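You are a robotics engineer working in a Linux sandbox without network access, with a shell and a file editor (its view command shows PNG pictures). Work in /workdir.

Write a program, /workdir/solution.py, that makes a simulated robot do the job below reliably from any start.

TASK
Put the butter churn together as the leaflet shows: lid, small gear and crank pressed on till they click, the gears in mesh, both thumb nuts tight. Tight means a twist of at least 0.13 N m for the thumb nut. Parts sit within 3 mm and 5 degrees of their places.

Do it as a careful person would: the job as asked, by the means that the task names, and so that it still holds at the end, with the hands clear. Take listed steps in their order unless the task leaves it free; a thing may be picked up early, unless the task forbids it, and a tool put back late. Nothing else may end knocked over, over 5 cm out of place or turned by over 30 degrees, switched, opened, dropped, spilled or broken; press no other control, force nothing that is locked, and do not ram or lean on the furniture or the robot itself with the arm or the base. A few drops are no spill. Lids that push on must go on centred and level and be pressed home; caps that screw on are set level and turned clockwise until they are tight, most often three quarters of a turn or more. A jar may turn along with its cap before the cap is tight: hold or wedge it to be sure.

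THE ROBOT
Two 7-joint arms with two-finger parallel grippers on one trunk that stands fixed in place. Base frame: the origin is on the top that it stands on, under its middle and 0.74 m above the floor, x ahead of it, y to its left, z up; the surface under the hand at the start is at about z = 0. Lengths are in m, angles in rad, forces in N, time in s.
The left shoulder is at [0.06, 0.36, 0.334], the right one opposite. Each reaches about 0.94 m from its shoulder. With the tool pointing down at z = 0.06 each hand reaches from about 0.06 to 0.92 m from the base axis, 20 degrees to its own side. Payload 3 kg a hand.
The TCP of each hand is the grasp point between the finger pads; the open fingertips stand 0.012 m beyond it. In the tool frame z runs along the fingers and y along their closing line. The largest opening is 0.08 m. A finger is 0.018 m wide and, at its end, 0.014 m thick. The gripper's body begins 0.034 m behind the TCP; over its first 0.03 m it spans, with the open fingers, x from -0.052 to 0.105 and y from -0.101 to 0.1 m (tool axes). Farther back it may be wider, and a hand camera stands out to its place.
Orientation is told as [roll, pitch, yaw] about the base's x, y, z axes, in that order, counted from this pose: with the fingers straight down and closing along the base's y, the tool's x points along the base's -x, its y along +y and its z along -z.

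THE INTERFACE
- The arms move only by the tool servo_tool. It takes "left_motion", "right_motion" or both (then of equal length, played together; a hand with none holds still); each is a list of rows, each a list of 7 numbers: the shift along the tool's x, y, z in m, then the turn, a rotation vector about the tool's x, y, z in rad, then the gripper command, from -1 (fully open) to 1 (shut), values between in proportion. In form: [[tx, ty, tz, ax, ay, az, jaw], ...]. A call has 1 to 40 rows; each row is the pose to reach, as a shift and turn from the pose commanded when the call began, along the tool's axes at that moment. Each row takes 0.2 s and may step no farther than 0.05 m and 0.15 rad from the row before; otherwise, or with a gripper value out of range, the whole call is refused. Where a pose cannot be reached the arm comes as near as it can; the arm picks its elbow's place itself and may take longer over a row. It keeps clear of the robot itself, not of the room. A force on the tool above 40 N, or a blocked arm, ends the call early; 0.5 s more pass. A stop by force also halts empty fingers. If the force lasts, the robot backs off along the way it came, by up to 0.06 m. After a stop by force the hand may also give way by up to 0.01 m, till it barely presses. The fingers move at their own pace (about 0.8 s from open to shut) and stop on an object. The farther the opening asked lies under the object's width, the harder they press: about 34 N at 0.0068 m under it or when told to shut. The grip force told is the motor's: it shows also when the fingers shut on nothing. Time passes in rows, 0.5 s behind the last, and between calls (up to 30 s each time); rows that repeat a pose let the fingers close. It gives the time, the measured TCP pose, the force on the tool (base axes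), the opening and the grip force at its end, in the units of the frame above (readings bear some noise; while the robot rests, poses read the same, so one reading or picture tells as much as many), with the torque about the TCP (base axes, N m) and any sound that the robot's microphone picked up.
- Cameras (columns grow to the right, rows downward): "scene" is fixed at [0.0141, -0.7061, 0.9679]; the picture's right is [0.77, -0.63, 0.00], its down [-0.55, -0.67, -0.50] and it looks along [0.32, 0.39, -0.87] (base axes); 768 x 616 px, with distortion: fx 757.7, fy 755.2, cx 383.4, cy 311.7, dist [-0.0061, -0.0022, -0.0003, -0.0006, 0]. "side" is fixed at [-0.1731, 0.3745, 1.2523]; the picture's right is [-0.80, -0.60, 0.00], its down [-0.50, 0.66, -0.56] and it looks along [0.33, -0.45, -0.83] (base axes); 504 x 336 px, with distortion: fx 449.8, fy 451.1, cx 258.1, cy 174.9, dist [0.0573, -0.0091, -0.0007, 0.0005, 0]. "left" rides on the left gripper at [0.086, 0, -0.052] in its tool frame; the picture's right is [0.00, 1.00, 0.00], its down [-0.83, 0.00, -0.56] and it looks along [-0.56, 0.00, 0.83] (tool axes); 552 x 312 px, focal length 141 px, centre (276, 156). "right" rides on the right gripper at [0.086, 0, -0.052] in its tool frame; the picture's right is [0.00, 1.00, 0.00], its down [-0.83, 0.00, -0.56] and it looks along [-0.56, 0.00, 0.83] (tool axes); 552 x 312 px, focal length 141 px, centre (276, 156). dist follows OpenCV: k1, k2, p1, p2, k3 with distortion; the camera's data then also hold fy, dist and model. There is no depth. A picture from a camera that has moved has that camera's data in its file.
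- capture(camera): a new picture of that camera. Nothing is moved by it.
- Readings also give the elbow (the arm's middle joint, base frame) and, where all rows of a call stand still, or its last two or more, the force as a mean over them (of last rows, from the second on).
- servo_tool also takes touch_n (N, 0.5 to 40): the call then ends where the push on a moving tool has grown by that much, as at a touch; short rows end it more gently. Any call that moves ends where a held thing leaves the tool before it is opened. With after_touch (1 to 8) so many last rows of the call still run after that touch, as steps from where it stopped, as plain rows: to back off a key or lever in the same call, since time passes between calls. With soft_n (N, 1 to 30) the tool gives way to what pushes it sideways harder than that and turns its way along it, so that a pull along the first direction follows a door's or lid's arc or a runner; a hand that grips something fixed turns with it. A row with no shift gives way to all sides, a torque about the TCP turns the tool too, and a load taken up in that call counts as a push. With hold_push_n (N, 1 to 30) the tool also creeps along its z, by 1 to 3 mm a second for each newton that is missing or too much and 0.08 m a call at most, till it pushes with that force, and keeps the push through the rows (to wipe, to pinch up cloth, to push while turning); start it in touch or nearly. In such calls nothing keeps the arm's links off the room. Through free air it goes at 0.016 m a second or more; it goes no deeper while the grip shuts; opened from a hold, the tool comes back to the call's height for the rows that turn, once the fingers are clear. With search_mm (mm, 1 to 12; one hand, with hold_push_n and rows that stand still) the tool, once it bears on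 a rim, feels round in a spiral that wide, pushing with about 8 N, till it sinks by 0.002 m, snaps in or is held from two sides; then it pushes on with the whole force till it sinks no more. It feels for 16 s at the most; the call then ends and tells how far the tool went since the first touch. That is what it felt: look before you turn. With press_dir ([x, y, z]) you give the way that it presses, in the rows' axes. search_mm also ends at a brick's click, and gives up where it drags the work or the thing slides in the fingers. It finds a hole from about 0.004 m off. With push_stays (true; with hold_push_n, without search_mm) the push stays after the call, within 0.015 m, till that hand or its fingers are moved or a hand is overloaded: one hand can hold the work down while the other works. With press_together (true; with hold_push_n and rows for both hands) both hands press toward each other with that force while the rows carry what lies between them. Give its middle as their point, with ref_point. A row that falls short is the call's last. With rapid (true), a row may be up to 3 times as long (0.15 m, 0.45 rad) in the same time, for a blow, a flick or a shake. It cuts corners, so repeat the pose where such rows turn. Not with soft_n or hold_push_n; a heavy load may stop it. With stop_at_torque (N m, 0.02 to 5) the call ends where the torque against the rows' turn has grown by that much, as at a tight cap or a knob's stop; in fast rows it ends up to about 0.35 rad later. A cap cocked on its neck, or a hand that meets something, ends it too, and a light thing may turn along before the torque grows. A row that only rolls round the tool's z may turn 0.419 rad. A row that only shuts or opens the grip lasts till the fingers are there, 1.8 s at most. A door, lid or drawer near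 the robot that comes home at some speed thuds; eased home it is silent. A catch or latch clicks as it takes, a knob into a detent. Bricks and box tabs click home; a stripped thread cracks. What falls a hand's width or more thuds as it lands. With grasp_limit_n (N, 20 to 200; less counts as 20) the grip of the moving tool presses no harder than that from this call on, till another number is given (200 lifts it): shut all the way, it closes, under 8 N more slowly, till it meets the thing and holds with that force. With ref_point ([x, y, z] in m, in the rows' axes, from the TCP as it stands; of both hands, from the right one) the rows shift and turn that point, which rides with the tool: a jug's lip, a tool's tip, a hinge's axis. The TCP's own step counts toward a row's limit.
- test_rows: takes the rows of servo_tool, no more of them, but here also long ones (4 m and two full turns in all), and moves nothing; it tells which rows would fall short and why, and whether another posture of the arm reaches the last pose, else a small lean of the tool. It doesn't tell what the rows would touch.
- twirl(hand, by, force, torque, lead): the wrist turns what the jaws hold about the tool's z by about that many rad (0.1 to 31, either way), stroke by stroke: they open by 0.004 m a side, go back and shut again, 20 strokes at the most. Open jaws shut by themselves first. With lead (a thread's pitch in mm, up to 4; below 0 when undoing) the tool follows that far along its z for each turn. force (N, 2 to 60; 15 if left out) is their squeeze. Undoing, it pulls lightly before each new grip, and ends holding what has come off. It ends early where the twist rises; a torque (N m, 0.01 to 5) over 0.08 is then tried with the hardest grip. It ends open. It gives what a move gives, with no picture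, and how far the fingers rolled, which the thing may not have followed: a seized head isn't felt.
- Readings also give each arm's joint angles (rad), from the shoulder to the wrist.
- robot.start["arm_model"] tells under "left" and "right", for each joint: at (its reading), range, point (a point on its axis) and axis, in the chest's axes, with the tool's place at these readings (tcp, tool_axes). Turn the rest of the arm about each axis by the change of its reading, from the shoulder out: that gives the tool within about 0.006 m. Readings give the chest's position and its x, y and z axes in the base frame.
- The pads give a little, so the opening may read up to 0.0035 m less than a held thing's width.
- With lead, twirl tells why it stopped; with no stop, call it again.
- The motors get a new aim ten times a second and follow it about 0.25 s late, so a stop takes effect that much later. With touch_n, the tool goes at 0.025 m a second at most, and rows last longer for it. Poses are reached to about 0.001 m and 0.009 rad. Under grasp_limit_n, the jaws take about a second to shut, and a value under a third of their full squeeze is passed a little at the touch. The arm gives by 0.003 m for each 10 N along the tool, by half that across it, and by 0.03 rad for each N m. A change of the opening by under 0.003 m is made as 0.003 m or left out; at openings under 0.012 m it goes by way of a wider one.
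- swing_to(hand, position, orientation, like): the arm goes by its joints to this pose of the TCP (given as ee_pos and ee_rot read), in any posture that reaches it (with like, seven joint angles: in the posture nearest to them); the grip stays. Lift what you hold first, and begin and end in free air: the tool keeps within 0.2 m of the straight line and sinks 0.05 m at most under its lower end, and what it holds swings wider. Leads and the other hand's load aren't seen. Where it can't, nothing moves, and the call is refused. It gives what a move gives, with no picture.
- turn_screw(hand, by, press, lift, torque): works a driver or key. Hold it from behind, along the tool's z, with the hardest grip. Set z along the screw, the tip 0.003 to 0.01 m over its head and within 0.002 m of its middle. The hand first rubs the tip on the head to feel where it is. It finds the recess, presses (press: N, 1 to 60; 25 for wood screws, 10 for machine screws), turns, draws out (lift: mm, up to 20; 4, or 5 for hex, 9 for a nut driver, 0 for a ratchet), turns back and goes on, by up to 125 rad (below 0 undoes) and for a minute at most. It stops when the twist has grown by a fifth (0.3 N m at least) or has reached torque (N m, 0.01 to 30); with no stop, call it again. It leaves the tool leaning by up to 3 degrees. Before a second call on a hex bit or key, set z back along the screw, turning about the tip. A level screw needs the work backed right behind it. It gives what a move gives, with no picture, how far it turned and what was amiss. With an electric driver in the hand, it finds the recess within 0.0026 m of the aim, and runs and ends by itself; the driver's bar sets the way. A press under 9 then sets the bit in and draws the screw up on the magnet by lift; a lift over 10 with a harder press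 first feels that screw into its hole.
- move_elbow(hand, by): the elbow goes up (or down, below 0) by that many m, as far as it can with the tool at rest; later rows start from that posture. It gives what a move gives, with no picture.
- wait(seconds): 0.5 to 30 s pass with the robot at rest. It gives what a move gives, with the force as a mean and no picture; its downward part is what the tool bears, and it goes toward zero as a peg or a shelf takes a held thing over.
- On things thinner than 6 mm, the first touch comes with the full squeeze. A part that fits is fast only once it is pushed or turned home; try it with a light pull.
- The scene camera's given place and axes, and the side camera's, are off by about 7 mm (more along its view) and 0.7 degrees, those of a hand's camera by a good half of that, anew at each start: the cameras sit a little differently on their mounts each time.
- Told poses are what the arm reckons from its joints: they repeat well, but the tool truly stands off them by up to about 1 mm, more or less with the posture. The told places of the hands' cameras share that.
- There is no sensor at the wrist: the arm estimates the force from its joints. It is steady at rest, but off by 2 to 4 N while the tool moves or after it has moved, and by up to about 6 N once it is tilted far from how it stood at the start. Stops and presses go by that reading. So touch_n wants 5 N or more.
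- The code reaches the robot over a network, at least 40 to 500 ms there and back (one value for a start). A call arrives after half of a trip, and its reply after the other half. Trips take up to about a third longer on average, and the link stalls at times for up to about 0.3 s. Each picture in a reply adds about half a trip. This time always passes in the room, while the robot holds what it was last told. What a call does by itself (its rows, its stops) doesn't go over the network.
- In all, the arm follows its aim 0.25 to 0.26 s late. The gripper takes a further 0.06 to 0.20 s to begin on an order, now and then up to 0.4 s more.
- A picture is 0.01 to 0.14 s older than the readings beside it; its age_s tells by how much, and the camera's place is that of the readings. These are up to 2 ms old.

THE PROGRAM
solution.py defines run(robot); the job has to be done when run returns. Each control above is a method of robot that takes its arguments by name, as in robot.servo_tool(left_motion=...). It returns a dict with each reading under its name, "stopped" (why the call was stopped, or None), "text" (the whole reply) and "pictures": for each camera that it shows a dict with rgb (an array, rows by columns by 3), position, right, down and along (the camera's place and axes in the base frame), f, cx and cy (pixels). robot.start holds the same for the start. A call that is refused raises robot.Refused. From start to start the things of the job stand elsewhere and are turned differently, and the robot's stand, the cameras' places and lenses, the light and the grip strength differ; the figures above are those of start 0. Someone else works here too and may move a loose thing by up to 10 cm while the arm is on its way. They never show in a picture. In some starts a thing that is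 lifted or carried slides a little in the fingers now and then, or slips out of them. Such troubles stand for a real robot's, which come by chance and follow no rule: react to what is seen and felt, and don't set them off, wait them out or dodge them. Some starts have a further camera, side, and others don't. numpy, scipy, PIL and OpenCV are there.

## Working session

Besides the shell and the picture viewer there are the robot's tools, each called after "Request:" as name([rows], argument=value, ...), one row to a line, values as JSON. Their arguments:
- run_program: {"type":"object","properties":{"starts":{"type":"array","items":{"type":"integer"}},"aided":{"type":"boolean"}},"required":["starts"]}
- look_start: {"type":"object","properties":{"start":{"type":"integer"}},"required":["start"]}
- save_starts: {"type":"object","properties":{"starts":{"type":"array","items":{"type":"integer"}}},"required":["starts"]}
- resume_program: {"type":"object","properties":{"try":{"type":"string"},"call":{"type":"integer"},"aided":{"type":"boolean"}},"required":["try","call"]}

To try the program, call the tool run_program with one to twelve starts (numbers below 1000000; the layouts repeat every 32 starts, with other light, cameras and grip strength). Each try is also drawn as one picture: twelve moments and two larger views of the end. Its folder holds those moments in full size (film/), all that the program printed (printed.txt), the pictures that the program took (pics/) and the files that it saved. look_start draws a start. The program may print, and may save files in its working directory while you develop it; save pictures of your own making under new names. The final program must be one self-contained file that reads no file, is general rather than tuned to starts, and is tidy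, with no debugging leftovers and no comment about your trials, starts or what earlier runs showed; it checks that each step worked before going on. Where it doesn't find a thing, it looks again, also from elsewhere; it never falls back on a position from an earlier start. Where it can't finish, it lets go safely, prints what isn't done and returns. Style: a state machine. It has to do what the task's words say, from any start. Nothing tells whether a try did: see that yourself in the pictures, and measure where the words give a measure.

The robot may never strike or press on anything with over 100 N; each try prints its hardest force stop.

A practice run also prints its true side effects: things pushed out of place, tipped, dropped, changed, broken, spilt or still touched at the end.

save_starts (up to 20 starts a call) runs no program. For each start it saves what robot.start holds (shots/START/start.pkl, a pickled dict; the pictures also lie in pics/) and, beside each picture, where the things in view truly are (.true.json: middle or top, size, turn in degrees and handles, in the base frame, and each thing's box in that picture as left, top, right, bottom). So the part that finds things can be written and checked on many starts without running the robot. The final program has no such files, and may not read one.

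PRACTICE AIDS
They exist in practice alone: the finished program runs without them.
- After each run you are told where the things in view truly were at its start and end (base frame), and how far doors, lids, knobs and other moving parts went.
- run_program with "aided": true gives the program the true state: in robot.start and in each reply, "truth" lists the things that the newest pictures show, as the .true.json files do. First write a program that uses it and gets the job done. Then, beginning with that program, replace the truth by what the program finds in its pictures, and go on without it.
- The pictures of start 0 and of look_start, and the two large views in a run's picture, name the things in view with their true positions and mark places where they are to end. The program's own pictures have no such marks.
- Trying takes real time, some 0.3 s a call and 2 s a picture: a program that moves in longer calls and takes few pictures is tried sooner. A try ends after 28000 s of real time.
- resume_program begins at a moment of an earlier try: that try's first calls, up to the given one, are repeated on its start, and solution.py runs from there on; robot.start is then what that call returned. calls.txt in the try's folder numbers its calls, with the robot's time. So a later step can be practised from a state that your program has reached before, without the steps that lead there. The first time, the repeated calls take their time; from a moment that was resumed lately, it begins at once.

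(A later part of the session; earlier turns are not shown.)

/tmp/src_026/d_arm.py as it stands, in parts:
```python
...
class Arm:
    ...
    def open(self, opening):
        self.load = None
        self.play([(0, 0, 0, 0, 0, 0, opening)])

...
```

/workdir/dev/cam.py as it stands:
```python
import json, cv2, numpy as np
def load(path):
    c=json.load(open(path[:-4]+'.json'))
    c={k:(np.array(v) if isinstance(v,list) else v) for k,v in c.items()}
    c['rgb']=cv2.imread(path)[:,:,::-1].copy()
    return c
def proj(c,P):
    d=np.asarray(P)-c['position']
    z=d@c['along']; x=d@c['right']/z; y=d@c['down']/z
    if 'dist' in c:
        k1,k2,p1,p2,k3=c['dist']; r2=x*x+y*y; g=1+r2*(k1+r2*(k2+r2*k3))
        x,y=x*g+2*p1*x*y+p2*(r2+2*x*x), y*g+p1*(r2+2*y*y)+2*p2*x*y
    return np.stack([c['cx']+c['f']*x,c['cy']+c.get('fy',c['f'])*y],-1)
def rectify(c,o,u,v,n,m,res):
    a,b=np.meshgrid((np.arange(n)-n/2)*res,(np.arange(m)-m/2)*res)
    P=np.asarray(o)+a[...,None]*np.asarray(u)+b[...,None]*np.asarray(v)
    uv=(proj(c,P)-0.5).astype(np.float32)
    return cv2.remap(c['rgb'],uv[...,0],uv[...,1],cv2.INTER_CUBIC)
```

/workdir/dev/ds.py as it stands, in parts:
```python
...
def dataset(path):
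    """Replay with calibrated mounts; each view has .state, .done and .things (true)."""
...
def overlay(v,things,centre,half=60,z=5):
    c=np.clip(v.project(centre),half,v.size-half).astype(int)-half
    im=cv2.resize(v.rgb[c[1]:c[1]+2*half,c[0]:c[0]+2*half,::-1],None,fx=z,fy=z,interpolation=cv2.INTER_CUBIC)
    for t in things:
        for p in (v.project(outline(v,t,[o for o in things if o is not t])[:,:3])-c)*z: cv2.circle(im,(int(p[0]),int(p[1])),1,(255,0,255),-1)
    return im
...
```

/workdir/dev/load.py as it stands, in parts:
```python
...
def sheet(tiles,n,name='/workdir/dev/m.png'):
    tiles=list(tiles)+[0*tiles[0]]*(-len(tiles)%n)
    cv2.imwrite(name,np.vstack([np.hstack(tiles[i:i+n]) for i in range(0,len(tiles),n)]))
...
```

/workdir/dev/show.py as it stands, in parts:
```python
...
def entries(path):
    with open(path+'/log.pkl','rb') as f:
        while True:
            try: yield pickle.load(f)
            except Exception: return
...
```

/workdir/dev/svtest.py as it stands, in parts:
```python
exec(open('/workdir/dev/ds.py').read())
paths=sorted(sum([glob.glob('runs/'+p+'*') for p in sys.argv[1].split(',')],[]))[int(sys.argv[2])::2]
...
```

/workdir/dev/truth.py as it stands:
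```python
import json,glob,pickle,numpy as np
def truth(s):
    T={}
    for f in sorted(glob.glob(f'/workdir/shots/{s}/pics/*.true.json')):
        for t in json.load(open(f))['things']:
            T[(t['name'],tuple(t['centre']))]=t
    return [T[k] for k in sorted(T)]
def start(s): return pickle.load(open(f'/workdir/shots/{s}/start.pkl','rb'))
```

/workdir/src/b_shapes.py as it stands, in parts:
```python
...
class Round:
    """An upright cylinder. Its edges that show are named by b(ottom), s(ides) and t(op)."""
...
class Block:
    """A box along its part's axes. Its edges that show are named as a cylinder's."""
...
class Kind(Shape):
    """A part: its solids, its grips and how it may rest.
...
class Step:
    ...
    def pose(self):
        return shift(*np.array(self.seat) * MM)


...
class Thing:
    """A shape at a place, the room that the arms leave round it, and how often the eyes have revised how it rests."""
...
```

```bash
cd /workdir; cat src/h_find.py; cat dev/logger.py
```

```text
# ---------------------------------------------------------------- finding things

def cells_of(table, pitch):
    """Points all over the table, as rows and columns."""
    xs, ys = (np.arange(-half, half, pitch) for half in table.kind.bounds.high[:2])
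    return apply(table.pose, grid(xs, ys, [0.0])).reshape(len(xs), len(ys), 3)


def find_table(views, arms):
    """The smallest rectangle round the arms' feet and the largest patch of the table's colour; its x runs across it."""
    cells = cells_of(Thing(Shape(Block((-1300, 1300), (-1300, 1300), (0, 0))), np.eye(4)), 0.01)
    votes = 0
    for view in views:
        pixels = view.project(cells)
        steep = length(cells - view.pose[:3, 3]) < 4 * view.pose[2, 3]
        votes += steep * view.sample(view.free, pixels) * (view.sample(view.colour("table"), pixels) - 0.3)
    _, labels, stats, _ = cv2.connectedComponentsWithStats(cv2.morphologyEx(np.uint8(votes > 0.2), cv2.MORPH_OPEN, np.ones((5, 5))))
    if len(stats) < 2:
        raise Trouble("the table was not found")
    feet = [arm.chain.foot[:2, 3] + 0.07 * OUTWARDS[:, :2] for arm in arms]
    middle, sides, angle = cv2.minAreaRect(np.float32(np.vstack([cells[labels == 1 + stats[1:, 4].argmax(), :2], *feet])))
    yaw = wrap(2 * (angle + 90 * (sides[0] > sides[1])) * DEG) / 2
    depth, width = np.sort(sides) / 2 / MM
    return Thing(Shape(Block((-depth, depth), (-width, width), (-30, 0))), shift(*middle) @ turn(z=yaw))


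def flat_moves(xs, ys, yaws, about=(0.0, 0.0)):
    return np.array([shift(*np.add(about, (x, y))) @ turn(z=yaw) @ shift(*np.negative(about)) for x, y, yaw in product(xs, ys, yaws)])


class Search:
    """Looks for one kind of thing by its colours, in those parts of the views that nothing else accounts for.

    The table's wooden border and what lies behind it can mislead, so that strip is searched only if asked for.
    """

    def __init__(self, kind, views, table, others, border=False):
        self.kind, self.views, self.table, self.others = kind, views, table, others
        self.masks = [self.mask(view, border) for view in views]

    def mask(self, view, border):
        def top(inset, height):
            x, y = self.table.kind.bounds.high[:2] / MM - inset
            slab = Thing(Shape(Block((-x, x), (-y, y), (-1, height))), self.table.pose)
            return cv2.resize(view.covered([slab]), tuple(view.size))

        area = 1 if self.kind is LEAFLET else top(30, 0)
        if border:
            area = np.maximum(area, top(-5, 25) * (1 - view.colour("wood")))
        return area * cv2.resize(view.free * (1 - view.covered(self.others)), tuple(view.size))

    def votes(self, points, colour):
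        """For each point, the evidence of all views, and how well they see it."""
        votes = weights = 0
        for view, mask in zip(self.views, self.masks):
            pixels = view.project(points)
            weight = view.sample(mask, pixels) * np.minimum(0.4 / length(points - view.pose[:3, 3]), 1) ** 3
            votes, weights = votes + weight * view.evidence(colour, pixels), weights + weight
        return np.array([votes / (weights + 0.15), weights])

    def likeness(self, pose, moves):
        """How well the colours bear out the pose after each move (at best one), and how well it is seen there."""
        def votes(points, colour):
            return self.votes(points @ moves[:, :3, :3].transpose(0, 2, 1) + moves[:, None, :3, 3], colour)

        inside = np.concatenate([votes(apply(pose, points), colour) for colour, points in self.kind.samples.items()], 2).mean(2)
        rim = Thing(self.kind, pose).rim()
        rim += OUTWARDS * (8 * MM + np.ptp(rim, axis=0).max() / 15)
        rim[:, 2] = apply(pose, self.kind.solids[0].corners())[:, 2].min()
        return 0.7 * inside[0] + 0.3 * votes(rim, "table")[0].mean(1), inside[1]

    def candidates(self, rest, near=None):
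        """Likely poses, each with its likeness. The search begins at patches of the first solid's colour."""
        solid = self.kind.solids[0]
        anchor, size = (solid.low + solid.high) / 2, np.median(solid.high - solid.low)
        raised = (0, 0, apply(rest, anchor)[2])
        pitch = np.clip(size / 10, 3 * MM, 15 * MM)
        cells = cells_of(self.table, pitch)
        allowed = length(cells - near) < 0.2 if near is not None else np.ones(cells.shape[:2], bool)
        for other in self.others:
            allowed[allowed] = np.any(cells[allowed] @ OUTWARDS.T > (other.rim() * OUTWARDS).sum(1) + 0.016, 1)
        votes = self.votes(cells + raised, solid.colour)[0]
        patches = cv2.GaussianBlur(votes, (0, 0), size / pitch / 4) - 0.3 * cv2.GaussianBlur(votes, (0, 0), size / pitch)
        symmetry = self.kind.symmetry if abs(rest[2, 2]) > 0.99 else 1
        yaws = ROUND[:len(ROUND) // symmetry] if symmetry else [0.0]
        if self.kind is LEAFLET:
            rest, yaws = turn(z=heading(self.table.pose) - np.pi / 2) @ rest, [0.0]
        steps = np.array([0, -1, 1])
        found = []
        while len(found) < 5 and patches[allowed].max(initial=-1) > 0:
            seed = cells[allowed][patches[allowed].argmax()]
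            allowed &= length(cells - seed) > size
            pose = shift(*(seed - apply(rest, anchor))[:2]) @ rest
            for scale, turns in ((2, yaws), (2, [0]), (2, [0]), (1, [0]), (0.5, yaws), (1, 5 * DEG * steps), (0.5, 2 * DEG * steps)):
                moves = flat_moves(steps * scale * pitch, steps * scale * pitch, turns, apply(pose, anchor)[:2])
                scores = self.likeness(pose, moves)[0]
                pose = moves[scores.argmax()] @ pose
            found.append((scores.max(), Thing(self.kind, pose)))
        return found

    def best(self, near=None):
        """Poses of the likeliest such thing: one for each way that it may rest there."""
        found = [self.candidates(rest, near) for rest in self.kind.rests]
        top, place = max(((score, thing.centre) for pairs in found for score, thing in pairs), key=first, default=(0, 0))
        found = [[(score, thing.pose) for score, thing in pairs
                  if score > max(top - 0.25, 0.3) and length(thing.centre - place) < self.kind.size / 2] for pairs in found]
        return [max(pairs, key=first)[1] for pairs in found if pairs]


class Eyes:
    """Takes the pictures and keeps the room's picture of things up to date."""

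    SEEN = 0.62
    CLEARLY = 1.05
    BY_COLOUR = 0.5
    UPRIGHT = 0.12
    AS_IT_STOOD = 0.12

    def __init__(self, robot, room):
        self.robot, self.room = robot, room
        arms = {arm.name: arm for arm in room.arms}
        self.first = [View(picture, room, arms.get(name)) for name, picture in robot.start["pictures"].items()]
        self.views = []

    def look(self, arm):
        return View(self.robot.capture(camera=arm.name)["pictures"][arm.name], self.room, arm)

    def tour(self, arm, enough):
        """Takes the arm's camera from one best next place to another, while there is enough left to see."""
        room = self.room
        cells = cells_of(room.table, 0.025).reshape(1, -1, 3)
        wanted = (length(cells[0] - arm.chain.foot[:3, 3]) < 0.85) & (cells[0, :, 1] * np.sign(arm.chain.foot[1, 3]) > -0.1)

        def worth(view, points, free):
            return view.sample(free, view.project(points)) * np.clip(0.2 / ((points - view.pose[:3, 3]) ** 2).sum(-1) - 0.3, 0, 1)

        postures = arm.chain.all_round((0.34, 0.48, 0.62), [0.32], ROUND[::4])
        postures = postures[(arm.chain.tool(postures)[:, 0, 3] > 0.15) & (room.clearance(arm, postures, 0.08) > 0.02)]
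        if not len(postures):
            return
        model = next(view for view in self.first if view.arm is arm)
        gains = 1 - np.exp(-worth(model, np.array([apply(model.tool @ inverse(pose), cells[0]) for pose in arm.chain.tool(postures)]),
                                  1 - model.covered([Thing(Shape(Balls(hand_spheres(0.08))), model.tool)])))
        while True:
            seen = sum(worth(view, cells, view.free * (1 - view.covered(room.things + room.fixtures)))[0] for view in self.views)
            news = gains @ (wanted * np.exp(-seen)) * 0.025 ** 2
            if news.max() < enough:
                return
            best = np.argmax(news / (4 + np.abs(postures - arm.posture).max(1)))
            gains[length(postures - postures[best]) < 0.8] = 0
            room.travel(arm, postures[best])
            self.views.append(self.look(arm))
            room.table = find_table(self.first + self.views, room.arms)

    def sights(self, thing, views, pivot=None, most=400):
        """The thing's edges in the views; they move about the pivot or, without one, with each view's hand."""
        others = [other for other in self.room.things if other is not thing]
        sights = []
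        for view in views:
            lines = outline(view, thing, others + view.load)
            lines = lines[::len(lines) * len(views) // most + 1]
            sights.append(Edges(view, lines, view.tool if pivot is None else pivot, min(0.3 / length(thing.pose[:3, 3] - view.pose[:3, 3]), 1) ** 2))
        return sights

    def sharpen(self, thing, views, reach, swing=8 * DEG):
        """Slides and turns a thing on the table till its edges fit, and tells how well they do.

        The edges of glass are faint, so they count for more, provided that much of them shows.
        """
        pivot = shift(*thing.centre)
        turns = thing.kind.symmetry or not thing.upright
        sights = self.sights(thing, views, pivot)
        move, score = align(sights, [reach, reach, 0, 0, 0, swing if turns else 0])
        thing.pose = pivot @ move @ inverse(pivot) @ thing.pose
        shown = max(len(edges.points) for edges in sights) * len(views) / 200
        return score * (1.4 * min(shown, 1) if "glass" in thing.kind.samples else 1)

    def calibrate(self, arm, spans, things=()):
        """Finds how the hand's camera sits, from the fingers and from things whose places are known."""
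        views = [view for view in self.first + self.views if view.arm is arm]
        sights = [Edges(view, finger_edges(view)[k % 3::3], view.tool, 2 / len(views)) for k, view in enumerate(views)]
        for thing in things:
            sights += self.sights(thing, views[1:], most=120)
        arm.mount = inverse(align(sights, spans)[0]) @ arm.mount

    def find(self, kinds):
        """Fills the room with those kinds of things that the survey's views show; returns the kinds that they don't."""
        room, missing = self.room, list(kinds)
        known, room.things = room.things, []
        for thing in known:
            if thing.kind in missing and self.still_there(thing):
                room.things.append(thing)
                missing.remove(thing.kind)
        brass = []
        for kind in list(missing):
            thing = Thing(kind, np.eye(4))
            found = self.search(thing, self.views).best() or self.search(thing, self.views, border=True).best()
            if found:
                self.polish(thing, self.views, found, self.UPRIGHT)
                room.things.append(thing)
                missing.remove(kind)
                brass += [thing] * (kind in (NUT, SMALL_GEAR))
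        self.sort_out(brass)
        return missing

    def still_there(self, thing):
        score = self.sharpen(thing, self.views, 6 * MM)
        likeness = self.search(thing, self.views).likeness(thing.pose, np.eye(4)[None])[0][0]
        return score + self.BY_COLOUR * likeness > self.CLEARLY

    def sort_out(self, brass):
        """The small gear and the thumb nuts have one colour; the gear is the one whose edges say so most."""
        gear = next((thing for thing in brass if thing.kind is SMALL_GEAR), None)
        if gear and len(brass) > 1:
            for thing in brass:
                thing.pose = shift(*thing.centre[:2])
            likeliest = max(brass, key=lambda thing: self.gear_like(thing, self.views))
            gear.kind, likeliest.kind = likeliest.kind, SMALL_GEAR

    def doubt(self, thing, view):
        """If a small gear that could not be taken looks like a thumb nut from close by, the likeliest nut is the gear."""
        nuts = [other for other in self.room.things if other.kind is NUT]
        if nuts and thing.kind is SMALL_GEAR and thing.upright and self.gear_like(thing, [view]) < 0:
            max(nuts, key=lambda nut: self.gear_like(nut, self.views)).kind, thing.kind = SMALL_GEAR, NUT

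    def variants(self, thing, views, pose):
        """Poses to fit from. Colours tell little about how a lid is turned, or which way a small part lies."""
        thing.pose = pose
        if thing.kind.size > 0.05 or abs(pose[2, 2]) > 0.99:
            self.sharpen(thing, views, max(8 * MM, thing.kind.size / 10))
            if not (thing.upright and "pale" in thing.kind.samples):
                return [thing.pose]
        return [thing.turned(angle) for angle in ROUND]

    def merit(self, thing, views, score):
        """What speaks for a fitted pose. The sharpness of its edges is not enough to tell how a part rests."""
        if len(thing.kind.rests) == 1:
            return score
        others = [other for other in self.room.things if other is not thing]
        return 0.2 * score + sum(edge_support(view, thing, others) + area_support(view, thing) for view in views)

    def likeliest(self, thing, views, poses, reach, upright=0.0):
        """Fits a thing from each pose and keeps the best fit, with a bonus if upright. Tells its merit and sharpness."""
        fits = []
        for thing.pose in poses:
            score = self.sharpen(thing, views, reach)
            fits.append((self.merit(thing, views, score) + upright * thing.upright, thing.pose))
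        DEBUG("polish", thing.kind.name, str([(round(tilt(f[1]) / DEG), round(float(f[0]), 2)) for f in sorted(fits, key=first)[::-1][:4]]))
        merit, thing.pose = max(fits, key=first)
        return merit, self.sharpen(thing, views, 4 * MM)

    def polish(self, thing, views, starts, upright=0.0):
        poses = [pose for start in starts for pose in self.variants(thing, views, start)]
        return self.likeliest(thing, views, poses, 4 * MM, upright)

    def gear_like(self, thing, views):
        """By how much an upright brass part's edges are more like the small gear's than a thumb nut's."""
        kind, pose, scores = thing.kind, thing.pose, []
        for thing.kind in (SMALL_GEAR, NUT):
            scores.append(self.sharpen(thing, views, 4 * MM))
            thing.pose = pose
        thing.kind = kind
        return scores[0] - scores[1]

    def survey(self, kinds):
        """Looks the table over, more closely if something is missing, and returns the kinds that stay missing."""
        room = self.room
        room.floor, self.views = LEAFLET_HEIGHT, []
        for enough in (0.04, 0.025):
            for arm in room.arms[::-1]:
                self.tour(arm, enough)
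                self.calibrate(arm, [0.011] * 3 + [0] * 3)
            missing = self.find(kinds)
            if not missing:
                break
        for _ in range(2):
            for arm in room.arms[::-1]:
                self.calibrate(arm, [0.002] * 3 + [0.012] * 3, room.things)
            for thing in room.things:
                self.sharpen(thing, self.views, 4 * MM, 3 * DEG)
        room.floor = 0.0
        return missing

    def search(self, thing, views, border=False):
        others = [other for other in self.room.things if other is not thing]
        return Search(thing.kind, views, self.room.table, others, border)

    def locate(self, thing, view):
        """Fits a thing as it stood or, if that fits better, as its colours show it now. Tells how far it has moved."""
        before = thing.pose
        score = self.sharpen(thing, [view], 8 * MM)
        fits = [(self.merit(thing, [view], score) + self.AS_IT_STOOD * (1 + thing.revisions), score, thing.pose)]
        others = [pose for pose in self.search(thing, [view]).best(thing.centre) if thing.way_from(pose) > 6 * MM]
        if others:
            fits.append((*self.polish(thing, [view], others), thing.pose))
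        _, score, thing.pose = max(fits, key=first)
        DEBUG("locate", thing.kind.name, [(round(float(f[0]), 2), round(float(f[1]), 2)) for f in fits].__repr__(), thing.pose, round(np.arccos(thing.pose[2, 2].clip(-1, 1)) / DEG))
        if score < self.SEEN:
            raise Trouble(f"the {thing.kind.name} is not to be seen where it was")
        thing.revisions += thing.pose[:3, 2] @ before[:3, 2] < 0.7
        return thing.way_from(before)

    def review(self, arm, target):
        """Looks whether the target and the things round it are still in their places, and follows those that are not."""
        view = self.look(arm)
        if arm.load:
            self.measure_hold(arm, view)
        moves = [self.locate(target, view)] if target else []
        for thing in self.room.things:
            if thing is not target and thing.kind is not LEAFLET:
                likeness, seen = self.search(thing, [view]).likeness(thing.pose, flat_moves(*[(0, -4 * MM, 4 * MM)] * 2, [0]))
                if seen[0] > 0.6 and likeness.max() < -0.1:
                    DEBUG("gone", thing.kind.name, round(likeness.max(), 2))
                    moves.append(self.locate(thing, view))
        return max(moves, default=0) < 8 * MM

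    def measure_hold(self, arm, view):
        """Finds how the part sits in the fingers. Its height and tilt stay as they were unless it has clearly slid."""
        thing, pivot = view.load[0], view.tool @ shift(z=PAD_MIDDLE)
        sights = [Edges(view, outline(view, thing), pivot)]
        roll = 5 * DEG * bool(thing.kind.symmetry or not thing.upright)
        (move, score), (slid, better) = (align(sights, [6 * MM, 1.5 * MM, rise, 0, tip, roll])
                                         for rise, tip in ((0, 0), (8 * MM, 15 * DEG)))
        DEBUG("hold", round(score, 2), round(better, 2), (move[:3, 3] / MM).round(1), (slid[:3, 3] / MM).round(1), (rotvec(slid) / DEG).round())
        if max(score, better) < self.SEEN:
            raise Trouble(f"the {thing.kind.name} does not show in the fingers as it should")
        thing.pose = pivot @ (slid if better > score + 0.15 else move) @ inverse(pivot) @ thing.pose
        arm.hold = inverse(view.tool) @ thing.pose

    def height_of(self, part, view):
        """How high above its place on the churn a part shows, or None if it doesn't show there."""
        move, score = align(self.sights(part, [view], part.pose), [MM, MM, 0.02, 0, 0, 8 * DEG * bool(part.kind.symmetry)])
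        DEBUG("height", round(score, 2), (move[:3, 3] / MM).round(1))
        return move[2, 3] if score > self.SEEN else None


# ---- development only
import pickle as _pk, time as _tm, traceback as _tb
class _Log:
    def __init__(s, robot):
        s.r = robot; s.start = robot.start; s.Refused = robot.Refused; s.n = 0; s.t = 0; s.truth = robot.start.get("truth")
        s.f = open("log.pkl", "wb"); s.put("start", {}, robot.start)
    def put(s, name, kw, r):
        r = dict(r); s.t = r.get("t", s.t); s.truth = r.get("truth") or s.truth
        r["pictures"] = {k: {**p, "rgb": cv2.imencode(".png", p["rgb"])[1]} for k, p in r.get("pictures", {}).items()}
        _pk.dump((s.n, name, kw, r), s.f); s.f.flush()
    def note(s, *what):
        _pk.dump((s.n, "note", {}, what), s.f); s.f.flush()
    def __getattr__(s, name):
        def call(**kw):
            r = getattr(s.r, name)(**kw); s.n += 1; s.put(name, kw, r); return r
        return call
def DEBUG(*what):
    LOG.note(round(LOG.t), *[w for w in what if not isinstance(w, View)])
Job.MOST_TROUBLES = 8
_run = run
def run(robot):
    global LOG
    LOG = _Log(robot); t0 = _tm.time(); c0 = _tm.process_time()
    try: _run(LOG)
    except Exception: print("CRASH", [(f.name, f.lineno) for f in _tb.extract_tb(__import__("sys").exc_info()[2])][-3:], _tb.format_exc().splitlines()[-1][:200])
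    print(f"[calls {LOG.n} sim {LOG.t:.0f} real {_tm.time()-t0:.0f} cpu {_tm.process_time()-c0:.0f}]")
```

View /workdir/dev/m.png

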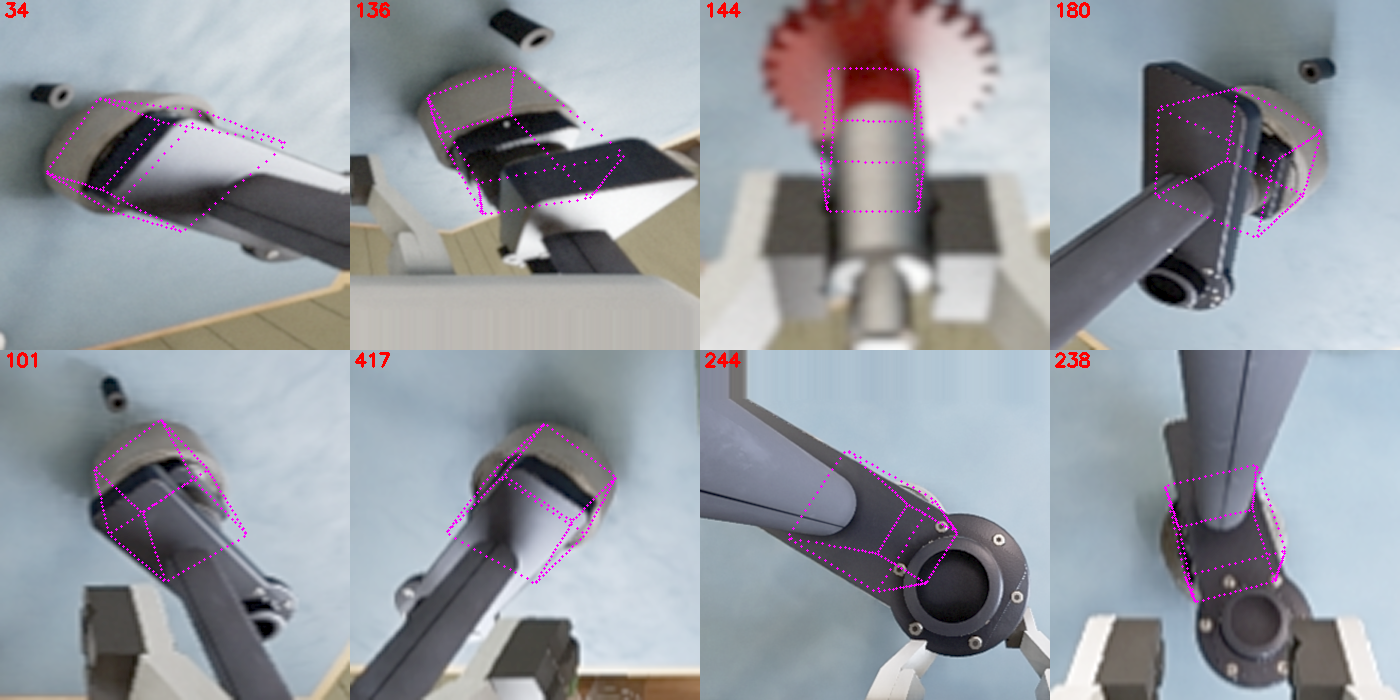

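```bash
cd /workdir; ls -t dev | head -20; cat dev/load.py; sed -n 1,60p dev/ds.py; ls runs/028
```

```text
m.png
pics.py
merit4.py
plantest.py
svtest.py
merit3.py
feat2.py
merit.py
merit2.py
feat.py
m3.png
m2.png
m1.png
crops.py
mkds.py
t36.py
ex14.py
t35.py
t34.py
t33.py
import os,sys,glob,time,pickle; sys.path.insert(0,'/workdir/dev')
for f in sorted(glob.glob('/workdir/src/[a-i]_*.py')): exec(compile(open(f).read(),f,'exec'))
exec(open('/workdir/dev/aid.py').read())
from truth import truth,start
from cam import proj
np.set_printoptions(precision=3,suppress=True,linewidth=200)
class Fake:
    def __init__(s,k): s.start=start(k)
def sheet(tiles,n,name='/workdir/dev/m.png'):
    tiles=list(tiles)+[0*tiles[0]]*(-len(tiles)%n)
    cv2.imwrite(name,np.vstack([np.hstack(tiles[i:i+n]) for i in range(0,len(tiles),n)]))
exec(open('/workdir/dev/runlog.py').read())
def DEBUG(*w): pass
exec(open('/workdir/dev/load.py').read())
import show
def dataset(path):
    """Replay with calibrated mounts; each view has .state, .done and .things (true)."""
    R=Replay(path); notes=[(e[0],e[3]) for e in R.log if e[1]=='note']
    ms=[w for n,w in notes if w[1]=='mounts']
    if not ms:
        job=Job(Tape(path)); job.start(); job.survey(); ms=[(0,0,[a.mount for a in job.room.arms])]
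    for a,m in zip(R.arms,ms[0][2]): a.mount=m
    for v in R.views:
        v.state,v.done=[w[2:4] for n,w in notes if w[1]=='state' and n<v.n][-1]; v.things=[true_thing(t) for t in v.truth or []]; v.load=[]
    return R
def overlay(v,things,centre,half=60,z=5):
    c=np.clip(v.project(centre),half,v.size-half).astype(int)-half
    im=cv2.resize(v.rgb[c[1]:c[1]+2*half,c[0]:c[0]+2*half,::-1],None,fx=z,fy=z,interpolation=cv2.INTER_CUBIC)
    for t in things:
        for p in (v.project(outline(v,t,[o for o in things if o is not t])[:,:3])-c)*z: cv2.circle(im,(int(p[0]),int(p[1])),1,(255,0,255),-1)
    return im
def why(room,arm,q,opening=None):
    c,r=arm.chain.spheres(q,hand_spheres(opening) if opening else arm.carried()); c=c[0]; other=room.other(arm); out=[]
    for k,(n,o) in enumerate(room.walls()): d=o-c@n-r; out.append((d.min(),f'wall{k}',d.argmin()))
    d=c[:,2]-r-room.floor; d[:15]=9; out.append((d.min(),'floor',d.argmin()))
    for th,name in [(t,t.kind.name) for t in room.things]+list(zip(room.fixtures,('mast','pedL','pedR')))+[(other.body(other.parked,0.08) if opening else other.body(other.posture,other.gap),'other')]:
        d=th.kind.distance(th.pose,c)-r-th.margin
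        if th.pose is arm.chain.foot: d[:15]=9
        out.append((d.min(),name,d.argmin()))
    return [(float(round(a*1e3,1)),b,int(c)) for a,b,c in sorted(out)[:3]]ls: cannot access 'runs/028': No such file or directory
```

```bash
cd /workdir; ls runs | tail -20; cat dev/runlog.py; cat dev/pics.py; cat dev/show.py
```

```text
024_start97
025_start102
026_start103
026_start107
026_start109
026_start111
026_start117
026_start140
027_start132
027_start144
027_start148
027_start155
027_start156
027_start159
028_start111
028_start117
028_start161
028_start169
028_start174
028_start186
def readlog(path):
    out=[]
    with open(path+'/log.pkl','rb') as f:
        while True:
            try: e=pickle.load(f)
            except Exception: return out
            if e[1]!='note':
                for p in e[3].get('pictures',{}).values(): p['rgb']=cv2.imdecode(p['rgb'],1)
            out.append(e)
class Replay:
    """Views of a logged run, with the truth."""
    def __init__(s,path,limit=None):
        s.log=readlog(path); s.start=s.log[0][3]; s.arms=[Arm(s,n) for n in ('left','right')]; s.room=Room(s.arms); s.eyes=Eyes(s,s.room); s.views=[]; s.T={}
        s.see(s.start)
        for n,name,kw,r in s.log[1:]:
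            if name=='note': continue
            if name=='capture':
                a=s.arms[kw['camera']=='right']; v=View(r['pictures'][a.name],s.room,a); v.n=n; v.truth=r.get('truth'); s.views.append(v)
                if limit and len(s.views)>=limit: break
                if not limit: s.see(r)
            elif 'left_ee_pos' in r:
                for a in s.arms: a.note(r)
    def see(s,r):
        for t in r.get('truth') or []: s.T[(t['name'],tuple(t['centre']))]=t
class End(BaseException): pass
class Tape:
    """A robot that answers from a log."""
    class Refused(Exception): pass
    def __init__(s,path): s.log=[e for e in readlog(path) if e[1]!='note']; s.start=s.log[0][3]; s.k=0
    def __getattr__(s,name):
        def call(**kw):
            s.k+=1
            if s.k>=len(s.log) or s.log[s.k][1]!=name: s.last=(name,kw); raise End
            return s.log[s.k][3]
        return call
class Ghost:
    """A robot that moves at once and always shows its first pictures."""
    class Refused(Exception): pass
    def __init__(s,k):
        s.start=start(k); s.r=dict(s.start); s.r['stopped']=None; s.A={n:Arm(s,n) for n in ('left','right')}; s.time=0; s.shots=[]
    def put(s,n,q):
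        T=s.A[n].chain.tool(q)[0]; s.time+=0.7+np.abs(q-s.r[n+'_joint angles']).max()/0.7; s.r=dict(s.r)
        s.r[n+'_joint angles']=list(q); s.r[n+'_ee_pos']=T[:3,3]; s.r[n+'_ee_rot']=Rotation.from_matrix((T@DOWN)[:3,:3]).as_euler('xyz'); return s.r
    def swing_to(s,hand,like,**k): return s.put(hand,np.array(like))
    def servo_tool(s,**k):
        n='left' if 'left_motion' in k else 'right'; row=k[n+'_motion'][-1]; q=np.array(s.r[n+'_joint angles']); c=s.A[n].chain
        return s.put(n,c.solve((c.tool(q)[0]@shift(*row[:3])@turn(*row[3:6]))[None],q)[0][0])
    def capture(s,camera):
        a=s.A[camera]; p=dict(s.start['pictures'][camera]); M=a.chain.tool(s.r[camera+'_joint angles'])[0]@inverse(a.pose)
        p['position']=apply(M,p['position'])
        for k in ('right','down','along'): p[k]=M[:3,:3]@p[k]
        s.shots.append((camera[0],(M@a.pose)[:2,3].round(2).tolist(),round(heading(M@a.pose@DOWN)/DEG)))
        return {'pictures':{camera:p}}
# python dev/pics.py runs/X n1,n2,... [zoom]   pictures by call number (nearest capture at or before)
import sys,cv2,numpy as np
sys.path.insert(0,'/workdir/dev')
from show import entries
L={n:r for n,name,kw,r in entries(sys.argv[1]) if name=='capture'}; z=float(sys.argv[3]) if len(sys.argv)>3 else 1.2; tiles=[]
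for n in map(int,sys.argv[2].split(',')):
    n=max(k for k in L if k<=n); p=list(L[n]['pictures'].values())[0]; im=cv2.resize(cv2.imdecode(p['rgb'],1)[...,::-1],None,fx=z,fy=z,interpolation=cv2.INTER_CUBIC); cv2.putText(im,str(n),(4,16),0,0.6,(0,0,255),2); tiles.append(im)
k=2 if z>0.85 else 3; tiles+=[0*tiles[0]]*(-len(tiles)%k); cv2.imwrite('/workdir/dev/m.png',np.vstack([np.hstack(tiles[i:i+k]) for i in range(0,len(tiles),k)]))
import sys,pickle,numpy as np
np.set_printoptions(precision=1,suppress=True,linewidth=200)
def entries(path):
    with open(path+'/log.pkl','rb') as f:
        while True:
            try: yield pickle.load(f)
            except Exception: return
def fmt(w):
    if isinstance(w,np.ndarray) and w.shape==(4,4): return str((w[:3,3]*1e3).round(1))
    if isinstance(w,list) and w and isinstance(w[0],(tuple,np.ndarray)): return ''
    if isinstance(w,np.ndarray): return np.array2string(w,precision=2)
    return str(w).replace('np.float64','').replace('np.float32','')
if __name__=='__main__':
    path=sys.argv[1]; keys=sys.argv[2].split(',') if len(sys.argv)>2 and sys.argv[2] else None; lo=int(sys.argv[3]) if len(sys.argv)>3 else 0; hi=int(sys.argv[4]) if len(sys.argv)>4 else 1e9
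    line=''
    for n,name,kw,r in entries(path):
        if not lo<=n<=hi: continue
        if name=='note':
            if r[1]=='state':
                if r[2] in('PLAN','RECOVER','SURVEY'): print(line); line=''
                line+=f' <{r[2]}{r[3] if r[2]=="PLAN" else ""} c{n} t{r[0]}>'
            elif keys is None or r[1] in keys: line+=' '+' '.join(map(fmt,r[1:]))+';'
        elif keys and 'calls' in keys and name!='capture':
            s='left' if 'left_motion' in kw or kw.get('hand')=='left' else 'right'
            line+=f"\n  {n} {name[:5]} {s[0]} {len(kw.get(s+'_motion',[]))} { {k:v for k,v in kw.items() if k not in ('left_motion','right_motion','hand','position','orientation','like')} } p={np.array(r[s+'_ee_pos'])*1e3} r={np.degrees(r[s+'_ee_rot'])} F={np.array(r[s+'_wrist_force'])} Mz={r[s+'_moment'][2]:.2f} g={r[s+'_finger_gap']*1e3:.1f} {(r['stopped'] or '')[:50]}"
    print(line)
```

```bash
cd /workdir; export OMP_NUM_THREADS=1; cat > dev/mast.py <<'E'
exec(open('/workdir/dev/ds.py').read())
R=dataset('runs/028_start117'); V={v.n:v for v in R.views}
print(sorted(V)[:200])
cand=Kind('m',[Round(52,0,35),Block((-35,35),(-35,35),(0,82)),Block((-60,73),(-27,27),(92,112)),Round(32,92,122,x=-75)])
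tiles=[]
for n in (34,136,180,101,417,244,238,144):
    n=max(k for k in V if k<=n); v=V[n]; im=overlay(v,[Thing(cand,np.eye(4))],np.array([0,0,0.08]),70,3); cv2.putText(im,str(n),(4,16),0,0.6,(0,0,255),2); tiles.append(im); print(n,v.pose[:3,3])
sheet(tiles,4)
E
timeout 500 python dev/mast.py
```

```text
[3, 5, 7, 10, 12, 14, 19, 21, 23, 25, 32, 34, 39, 42, 53, 55, 62, 66, 68, 74, 79, 81, 88, 90, 96, 101, 103, 110, 113, 119, 127, 129, 134, 136, 141, 144, 155, 157, 164, 167, 175, 180, 182, 189, 191, 196, 201, 203, 211, 238, 244, 251, 253, 255, 257, 259, 262, 264, 266, 268, 270, 272, 274, 278, 281, 284, 287, 290, 293, 296, 299, 302, 307, 309, 315, 317, 319, 321, 324, 326, 328, 330, 332, 334, 336, 340, 342, 344, 346, 348, 350, 352, 354, 356, 360, 362, 367, 370, 378, 380, 387, 389, 394, 399, 401, 406, 409, 417, 419, 426, 428, 433, 440, 442, 447, 450, 460, 462, 469, 472, 566, 572, 574, 576, 578, 581, 583, 585, 587, 589, 591, 593, 597, 599, 601, 603, 605, 607, 609, 611, 613, 619, 621, 627, 630, 640, 642, 651, 653, 668]
34 [ 0.2 -0.   0.2]
136 [0.2 0.1 0.1]
180 [ 0.2 -0.1  0.3]
101 [ 0.2 -0.1  0.3]
417 [0.2 0.  0.3]
244 [-0.1 -0.   0.2]
238 [-0.1  0.   0.4]
144 [ 0.4 -0.   0.3]
```

View /workdir/dev/m.png

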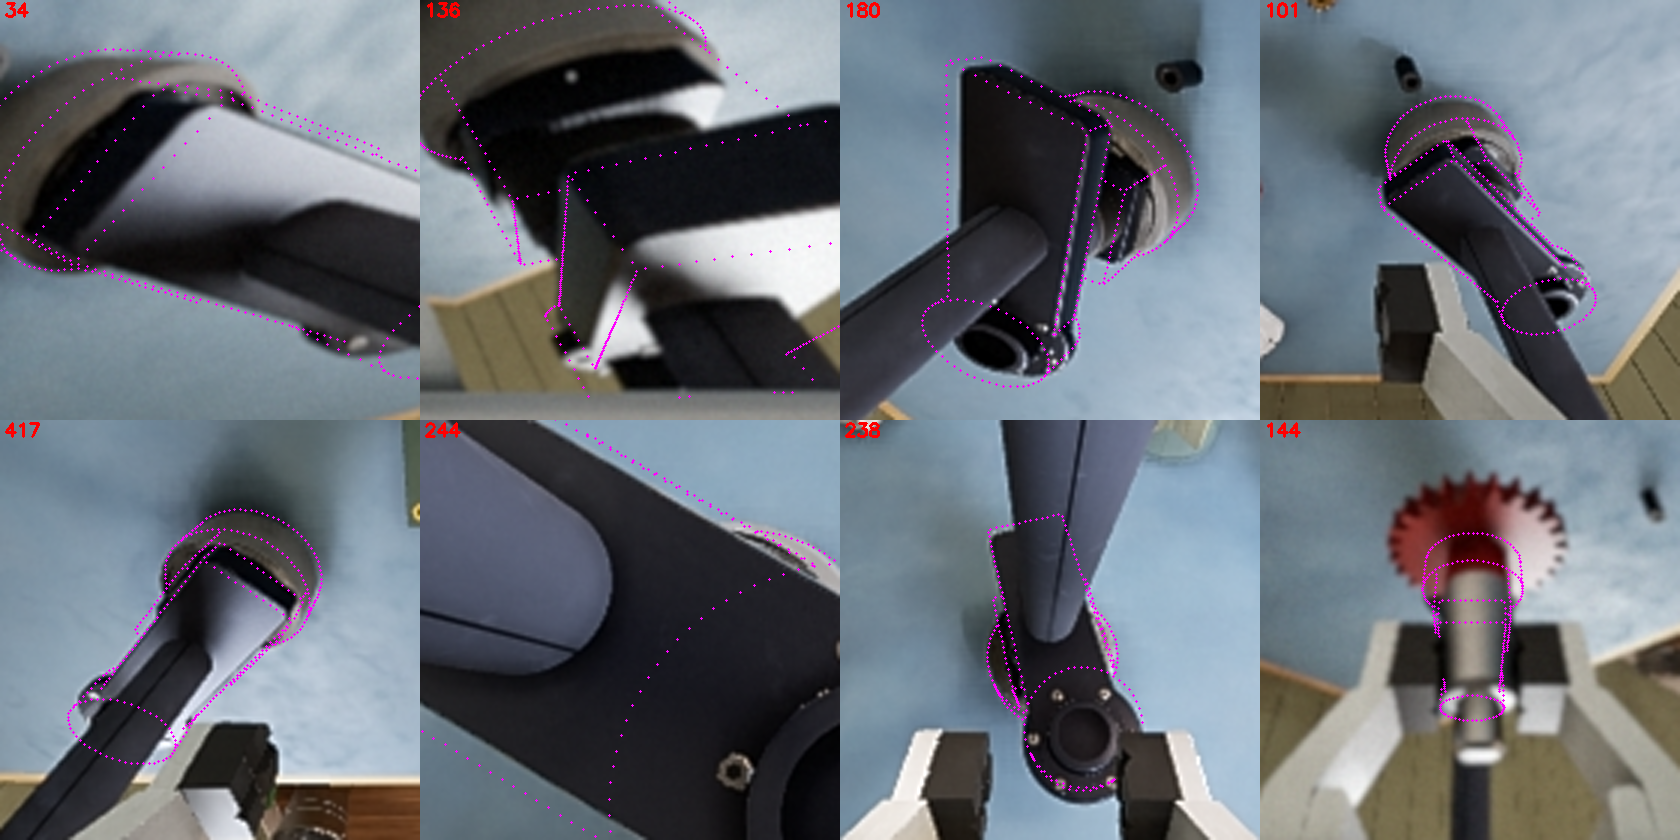

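```bash
cd /workdir; export OMP_NUM_THREADS=1; cat > dev/stats.py <<'E'
import sys,glob,collections,numpy as np
sys.path.insert(0,'/workdir/dev')
from show import entries
seats=collections.defaultdict(list); sv=collections.defaultdict(list); drops=[]
for p in sorted(sum([glob.glob(f'/workdir/runs/{k}_*') for k in sys.argv[1].split(',')],[])):
    st=None; t0=0; prev=None
    for n,name,kw,r in entries(p):
        if name=='note':
            if r[1]=='state': st=r[2]; done=r[3]
            if r[1]=='take': t0=r[0]
            if r[1]=='seat': seats[r[2]].append(r[3])
            if r[1]=='polish' and st=='SURVEY': sv[r[2]].append(eval(r[3])[0][1])
        elif r.get('stopped') and 'left' in r['stopped'] and 'held' in r['stopped']:
            s='left' if 'left_motion' in kw or kw.get('hand')=='left' else 'right'
            drops.append((p[-12:],st,done,name,round(r['t']-t0),np.round(r[s+'_ee_pos'],2).tolist()))
for k,v in seats.items(): print(k,' '.join(str(float(x)) for x in sorted(v)))
for k,v in sv.items(): print(k,len(v),sorted(v)[:9],np.median(v))
for d in drops: print(d)
E
timeout 550 python dev/stats.py 022,023,024,025,026,027,028
```

```text
paddle -4.3 -3.3 -3.3 -0.4 -0.4 -0.3 -0.2 -0.2 -0.2 -0.2 -0.2 -0.1 -0.1 -0.1 -0.1 -0.0 0.0 0.0 0.0 0.0 0.0 0.1 0.1 0.1 0.2 0.2 0.3 0.3 0.4 1.0 1.0 1.0 1.0 1.0 1.0
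lid -0.1 0.2 1.0 1.0 1.0 1.0 1.0 1.0 1.0 1.0 1.1 1.1 1.1 1.1 1.2 1.2 1.2 1.3 1.3 1.3 1.3 1.3 1.3 1.4 1.4 1.4 1.5 1.5 1.5 1.5 1.5 1.7 1.7 1.7 3.8 4.1 4.4 4.5 4.5
small gear -0.1 0.1 0.1 0.2 0.4 0.6 0.6 0.6 0.7 0.7 0.7 0.7 0.7 0.7 0.7 0.7 0.7 0.8 0.8 0.8 0.8 0.8 0.9 0.9 1.0 1.0 1.0 1.0 1.0 1.0 1.0 1.0 1.0 1.0 1.0 1.0 1.0 1.0 1.2 3.3 3.7 4.4 10.1 10.2 10.8 15.7
large gear -0.5 -0.4 -0.3 -0.2 -0.2 -0.1 -0.1 -0.1 0.0 0.0 -0.0 0.0 -0.0 0.1 0.1 0.1 0.2 0.2 0.2 0.2 0.2 0.3 0.3 0.4 0.5 0.7 1.0 1.0 1.0 1.0 1.0 1.0 1.0 1.0 1.0 1.0 2.3 4.3 4.8 5.4 5.7 5.9 7.1 7.5 7.7 8.2 8.9 16.0 16.3 16.3 16.5 17.1 17.9
sleeve -0.9 -0.4 -0.3 -0.3 -0.3 -0.2 -0.2 -0.1 -0.1 -0.1 -0.1 0.0 -0.0 -0.0 -0.0 -0.0 -0.0 -0.0 0.0 -0.0 0.1 0.1 0.1 0.1 0.1 0.1 0.1 0.1 0.1 0.1 0.2 0.2 0.2 0.2 0.3 0.3 0.3 0.3 0.3 0.3 0.7 1.0 1.0 1.0 1.0 1.0 1.0 1.0 1.0 1.0 1.0 1.0 1.0 1.0 1.0 1.0 1.0 1.0 1.0 1.0 1.0 1.0 1.0 1.9 2.1 52.9 53.0 54.9
bridge -1.9 -1.6 -1.2 -1.1 -0.3 -0.3 -0.2 -0.2 -0.2 -0.2 -0.1 -0.1 0.0 0.0 -0.0 -0.0 0.1 0.1 0.2 0.2 0.2 0.3 1.0 1.0 1.0
thumb nut -3.9 -1.3 -0.0 0.4 0.5 1.0 1.0 1.0 1.0 1.0 1.0 1.0 1.0 1.0 1.0 1.0 1.0 1.2 1.2 1.7 1.7 5.1 5.5 5.6 5.8 5.9 6.0 6.0 6.0 6.0 6.0 6.0 6.1 6.1 6.1 6.1 6.1 6.1 6.1 6.2 6.2 6.2 6.2 6.2 6.2 6.2 6.2 6.3 6.3 6.3 6.3 6.3 6.3 6.3 6.4 6.4 6.5 6.5 10.9 12.3 12.4 12.4 12.5 12.5 12.7 12.7 12.9 13.0 13.5 13.5
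crank -6.2 -1.7 -1.0 -0.6 0.0 0.0 0.0 -0.0 0.2 0.3 0.3 0.4 0.5 0.5 0.6 0.6 0.7 0.9 1.0 1.0 1.0 1.0 1.0 5.1 7.0 7.1 8.2
leaflet 36 [0.81, 0.89, 0.9, 0.92, 0.92, 0.95, 0.95, 0.95, 0.96] 1.06
paddle 48 [0.92, 0.94, 0.94, 0.96, 0.98, 1.03, 1.04, 1.04, 1.05] 1.165
lid 44 [0.47, 0.47, 0.51, 0.52, 0.54, 0.56, 1.07, 1.09, 1.09] 1.31
large gear 39 [0.95, 1.0, 1.01, 1.05, 1.07, 1.08, 1.09, 1.12, 1.14] 1.18
bridge 37 [0.85, 0.94, 0.96, 0.98, 0.98, 0.99, 1.0, 1.0, 1.01] 1.18
crank 40 [1.08, 1.1, 1.11, 1.12, 1.12, 1.12, 1.13, 1.14, 1.14] 1.22
sleeve 81 [0.63, 0.83, 0.85, 0.86, 0.86, 0.87, 0.92, 0.93, 0.93] 1.22
thumb nut 89 [-0.19, 0.98, 1.0, 1.0, 1.02, 1.03, 1.08, 1.1, 1.12] 1.51
small gear 58 [0.0, 0.0, 0.0, 0.89, 0.97, 0.98, 1.02, 1.02, 1.03] 1.29
churn 44 [0.42, 0.5, 0.5, 0.51, 0.55, 0.57, 0.74, 0.77, 0.79] 0.945
('/022_start32', 'PICK', 1, 'servo_tool', 2, [0.48, -0.31, 0.17])
('/022_start32', 'PICK', 1, 'servo_tool', 2, [0.48, -0.31, 0.22])
('/022_start32', 'SEAT', 2, 'servo_tool', 17, [0.23, -0.25, 0.16])
('/022_start32', 'SEAT', 3, 'servo_tool', 16, [0.26, -0.23, 0.19])
('/022_start32', 'SEAT', 4, 'servo_tool', 23, [0.25, -0.29, 0.16])
('/022_start35', 'SEAT', 3, 'servo_tool', 20, [0.35, -0.14, 0.19])
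('/022_start35', 'SEAT', 4, 'servo_tool', 30, [0.29, -0.17, 0.16])
('/022_start35', 'SEAT', 8, 'servo_tool', 24, [0.33, -0.1, 0.19])
('/022_start37', 'PICK', 0, 'servo_tool', 1, [0.57, 0.39, 0.26])
('/022_start37', 'SEAT', 5, 'servo_tool', 20, [0.41, 0.03, 0.16])
('/022_start37', 'PICK', 6, 'servo_tool', 1, [0.16, -0.17, 0.14])
('/022_start37', 'AIM', 7, 'swing_to', 6, [0.47, -0.13, 0.28])
('/022_start40', 'SEAT', 3, 'servo_tool', 23, [0.44, -0.12, 0.19])
('/022_start40', 'SEAT', 4, 'servo_tool', 24, [0.44, -0.18, 0.16])
('/022_start51', 'SEAT', 4, 'servo_tool', 19, [0.43, -0.02, 0.16])
('/022_start51', 'SEAT', 7, 'servo_tool', 16, [0.42, -0.03, 0.19])
('/022_start51', 'SEAT', 8, 'servo_tool', 17, [0.41, 0.05, 0.19])
('/022_start60', 'SEAT', 4, 'servo_tool', 21, [0.24, -0.05, 0.16])
('/022_start60', 'SEAT', 7, 'servo_tool', 22, [0.24, -0.05, 0.19])
('/023_start71', 'SEAT', 7, 'servo_tool', 22, [0.28, -0.34, 0.19])
('/023_start77', 'SEAT', 2, 'servo_tool', 28, [0.28, -0.19, 0.17])
('/023_start77', 'SEAT', 7, 'servo_tool', 17, [0.31, -0.22, 0.19])
('024_start102', 'SEAT', 7, 'servo_tool', 14, [0.16, -0.14, 0.19])
('024_start105', 'SEAT', 2, 'servo_tool', 18, [0.43, -0.18, 0.17])
('024_start105', 'AIM', 7, 'swing_to', 3, [0.55, -0.51, 0.26])
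('024_start108', 'PICK', 2, 'servo_tool', 1, [0.43, 0.57, 0.18])
('/024_start90', 'STAGE', 1, 'servo_tool', 11, [0.42, -0.14, 0.09])
('/024_start90', 'PICK', 9, 'servo_tool', 2, [0.72, -0.35, 0.15])
('/024_start90', 'SEAT', 9, 'servo_tool', 20, [0.19, -0.19, 0.21])
('/024_start93', 'SEAT', 7, 'servo_tool', 22, [0.26, -0.34, 0.19])
('/024_start97', 'SEAT', 3, 'servo_tool', 24, [0.21, -0.21, 0.19])
('/024_start97', 'STAGE', 4, 'swing_to', 8, [0.32, -0.01, 0.25])
('/024_start97', 'PICK', 9, 'servo_tool', 1, [0.16, -0.03, 0.14])
('026_start103', 'SEAT', 5, 'servo_tool', 25, [0.25, -0.26, 0.17])
('026_start107', 'SEAT', 2, 'servo_tool', 19, [0.3, -0.19, 0.16])
('026_start117', 'PICK', 8, 'servo_tool', 2, [0.3, -0.33, 0.19])
('026_start140', 'PICK', 1, 'servo_tool', 2, [0.43, -0.16, 0.19])
('026_start140', 'SEAT', 8, 'servo_tool', 18, [0.37, -0.03, 0.19])
('027_start144', 'STAGE', 7, 'swing_to', 7, [0.25, 0.18, 0.25])
('027_start144', 'STAGE', 9, 'swing_to', 6, [0.17, 0.1, 0.26])
('027_start155', 'PICK', 2, 'servo_tool', 2, [0.16, -0.16, 0.2])
('027_start155', 'STAGE', 4, 'swing_to', 7, [0.5, 0.22, 0.25])
('027_start155', 'PICK', 2, 'servo_tool', 2, [0.46, 0.19, 0.2])
('027_start156', 'STAGE', 2, 'swing_to', 3, [0.3, 0.18, 0.25])
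('028_start117', 'SEAT', 7, 'servo_tool', 85, [0.29, -0.24, 0.18])
('028_start174', 'PICK', 3, 'servo_tool', 1, [0.28, 0.02, 0.19])
('028_start174', 'PICK', 3, 'servo_tool', 2, [0.24, 0.05, 0.15])
('028_start186', 'SEAT', 3, 'servo_tool', 28, [0.14, -0.25, 0.19])
```

```bash
cd /workdir; export OMP_NUM_THREADS=1; python dev/show.py runs/028_start186 "seat,calls,height,take" 0 2000 | grep -B2 -A4 "held" | cut -c1-260 | head -30; python - <<'E'
import sys,glob,collections
sys.path.insert(0,'/workdir/dev')
from show import entries
import re
c=collections.Counter()
for p in glob.glob('/workdir/runs/02[678]_*'):
    for n,name,kw,r in entries(p):
        if name!='note' and r.get('stopped'): c[re.sub(r'[\d.]+','#',r['stopped'])[:150]]+=1
for k,v in c.most_common(): print(v,k)
E
```

```text
171 stopped in row # (left hand): the force on the tool changed by as much as was asked; the commanded pose now lies on the row's line, as far along as th
169 stopped in row # (right hand): the force on the tool changed by as much as was asked; the commanded pose now lies on the row's line, as far along as t
40 stopped in row # (left hand): the torque grew by the amount asked; the commanded pose is now the measured one
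17 stopped in row # (right hand): the torque grew by the amount asked; the commanded pose is now the measured one
5 stopped in row # (left hand): it sank and bears again, or is held from two sides; the commanded pose is now the measured one
4 stopped in row # (left hand): the held thing left the tool; the commanded pose is now the measured one
3 stopped (right hand): the held thing left the tool; the commanded pose is now the measured one
2 stopped in row # (right hand): it sank and bears again, or is held from two sides; the commanded pose is now the measured one
2 stopped in row # (right hand): the held thing left the tool; the commanded pose is now the measured one
1 stopped (left hand): the held thing left the tool; the commanded pose is now the measured one
1 stopped in row # (right hand): the force on the tool passed its limit at # N (the readings are from after the stop); the commanded pose is now the mea
1 stopped in row # (left hand): the force on the tool passed its limit at # N (the readings are from after the stop); the commanded pose is now the meas
```

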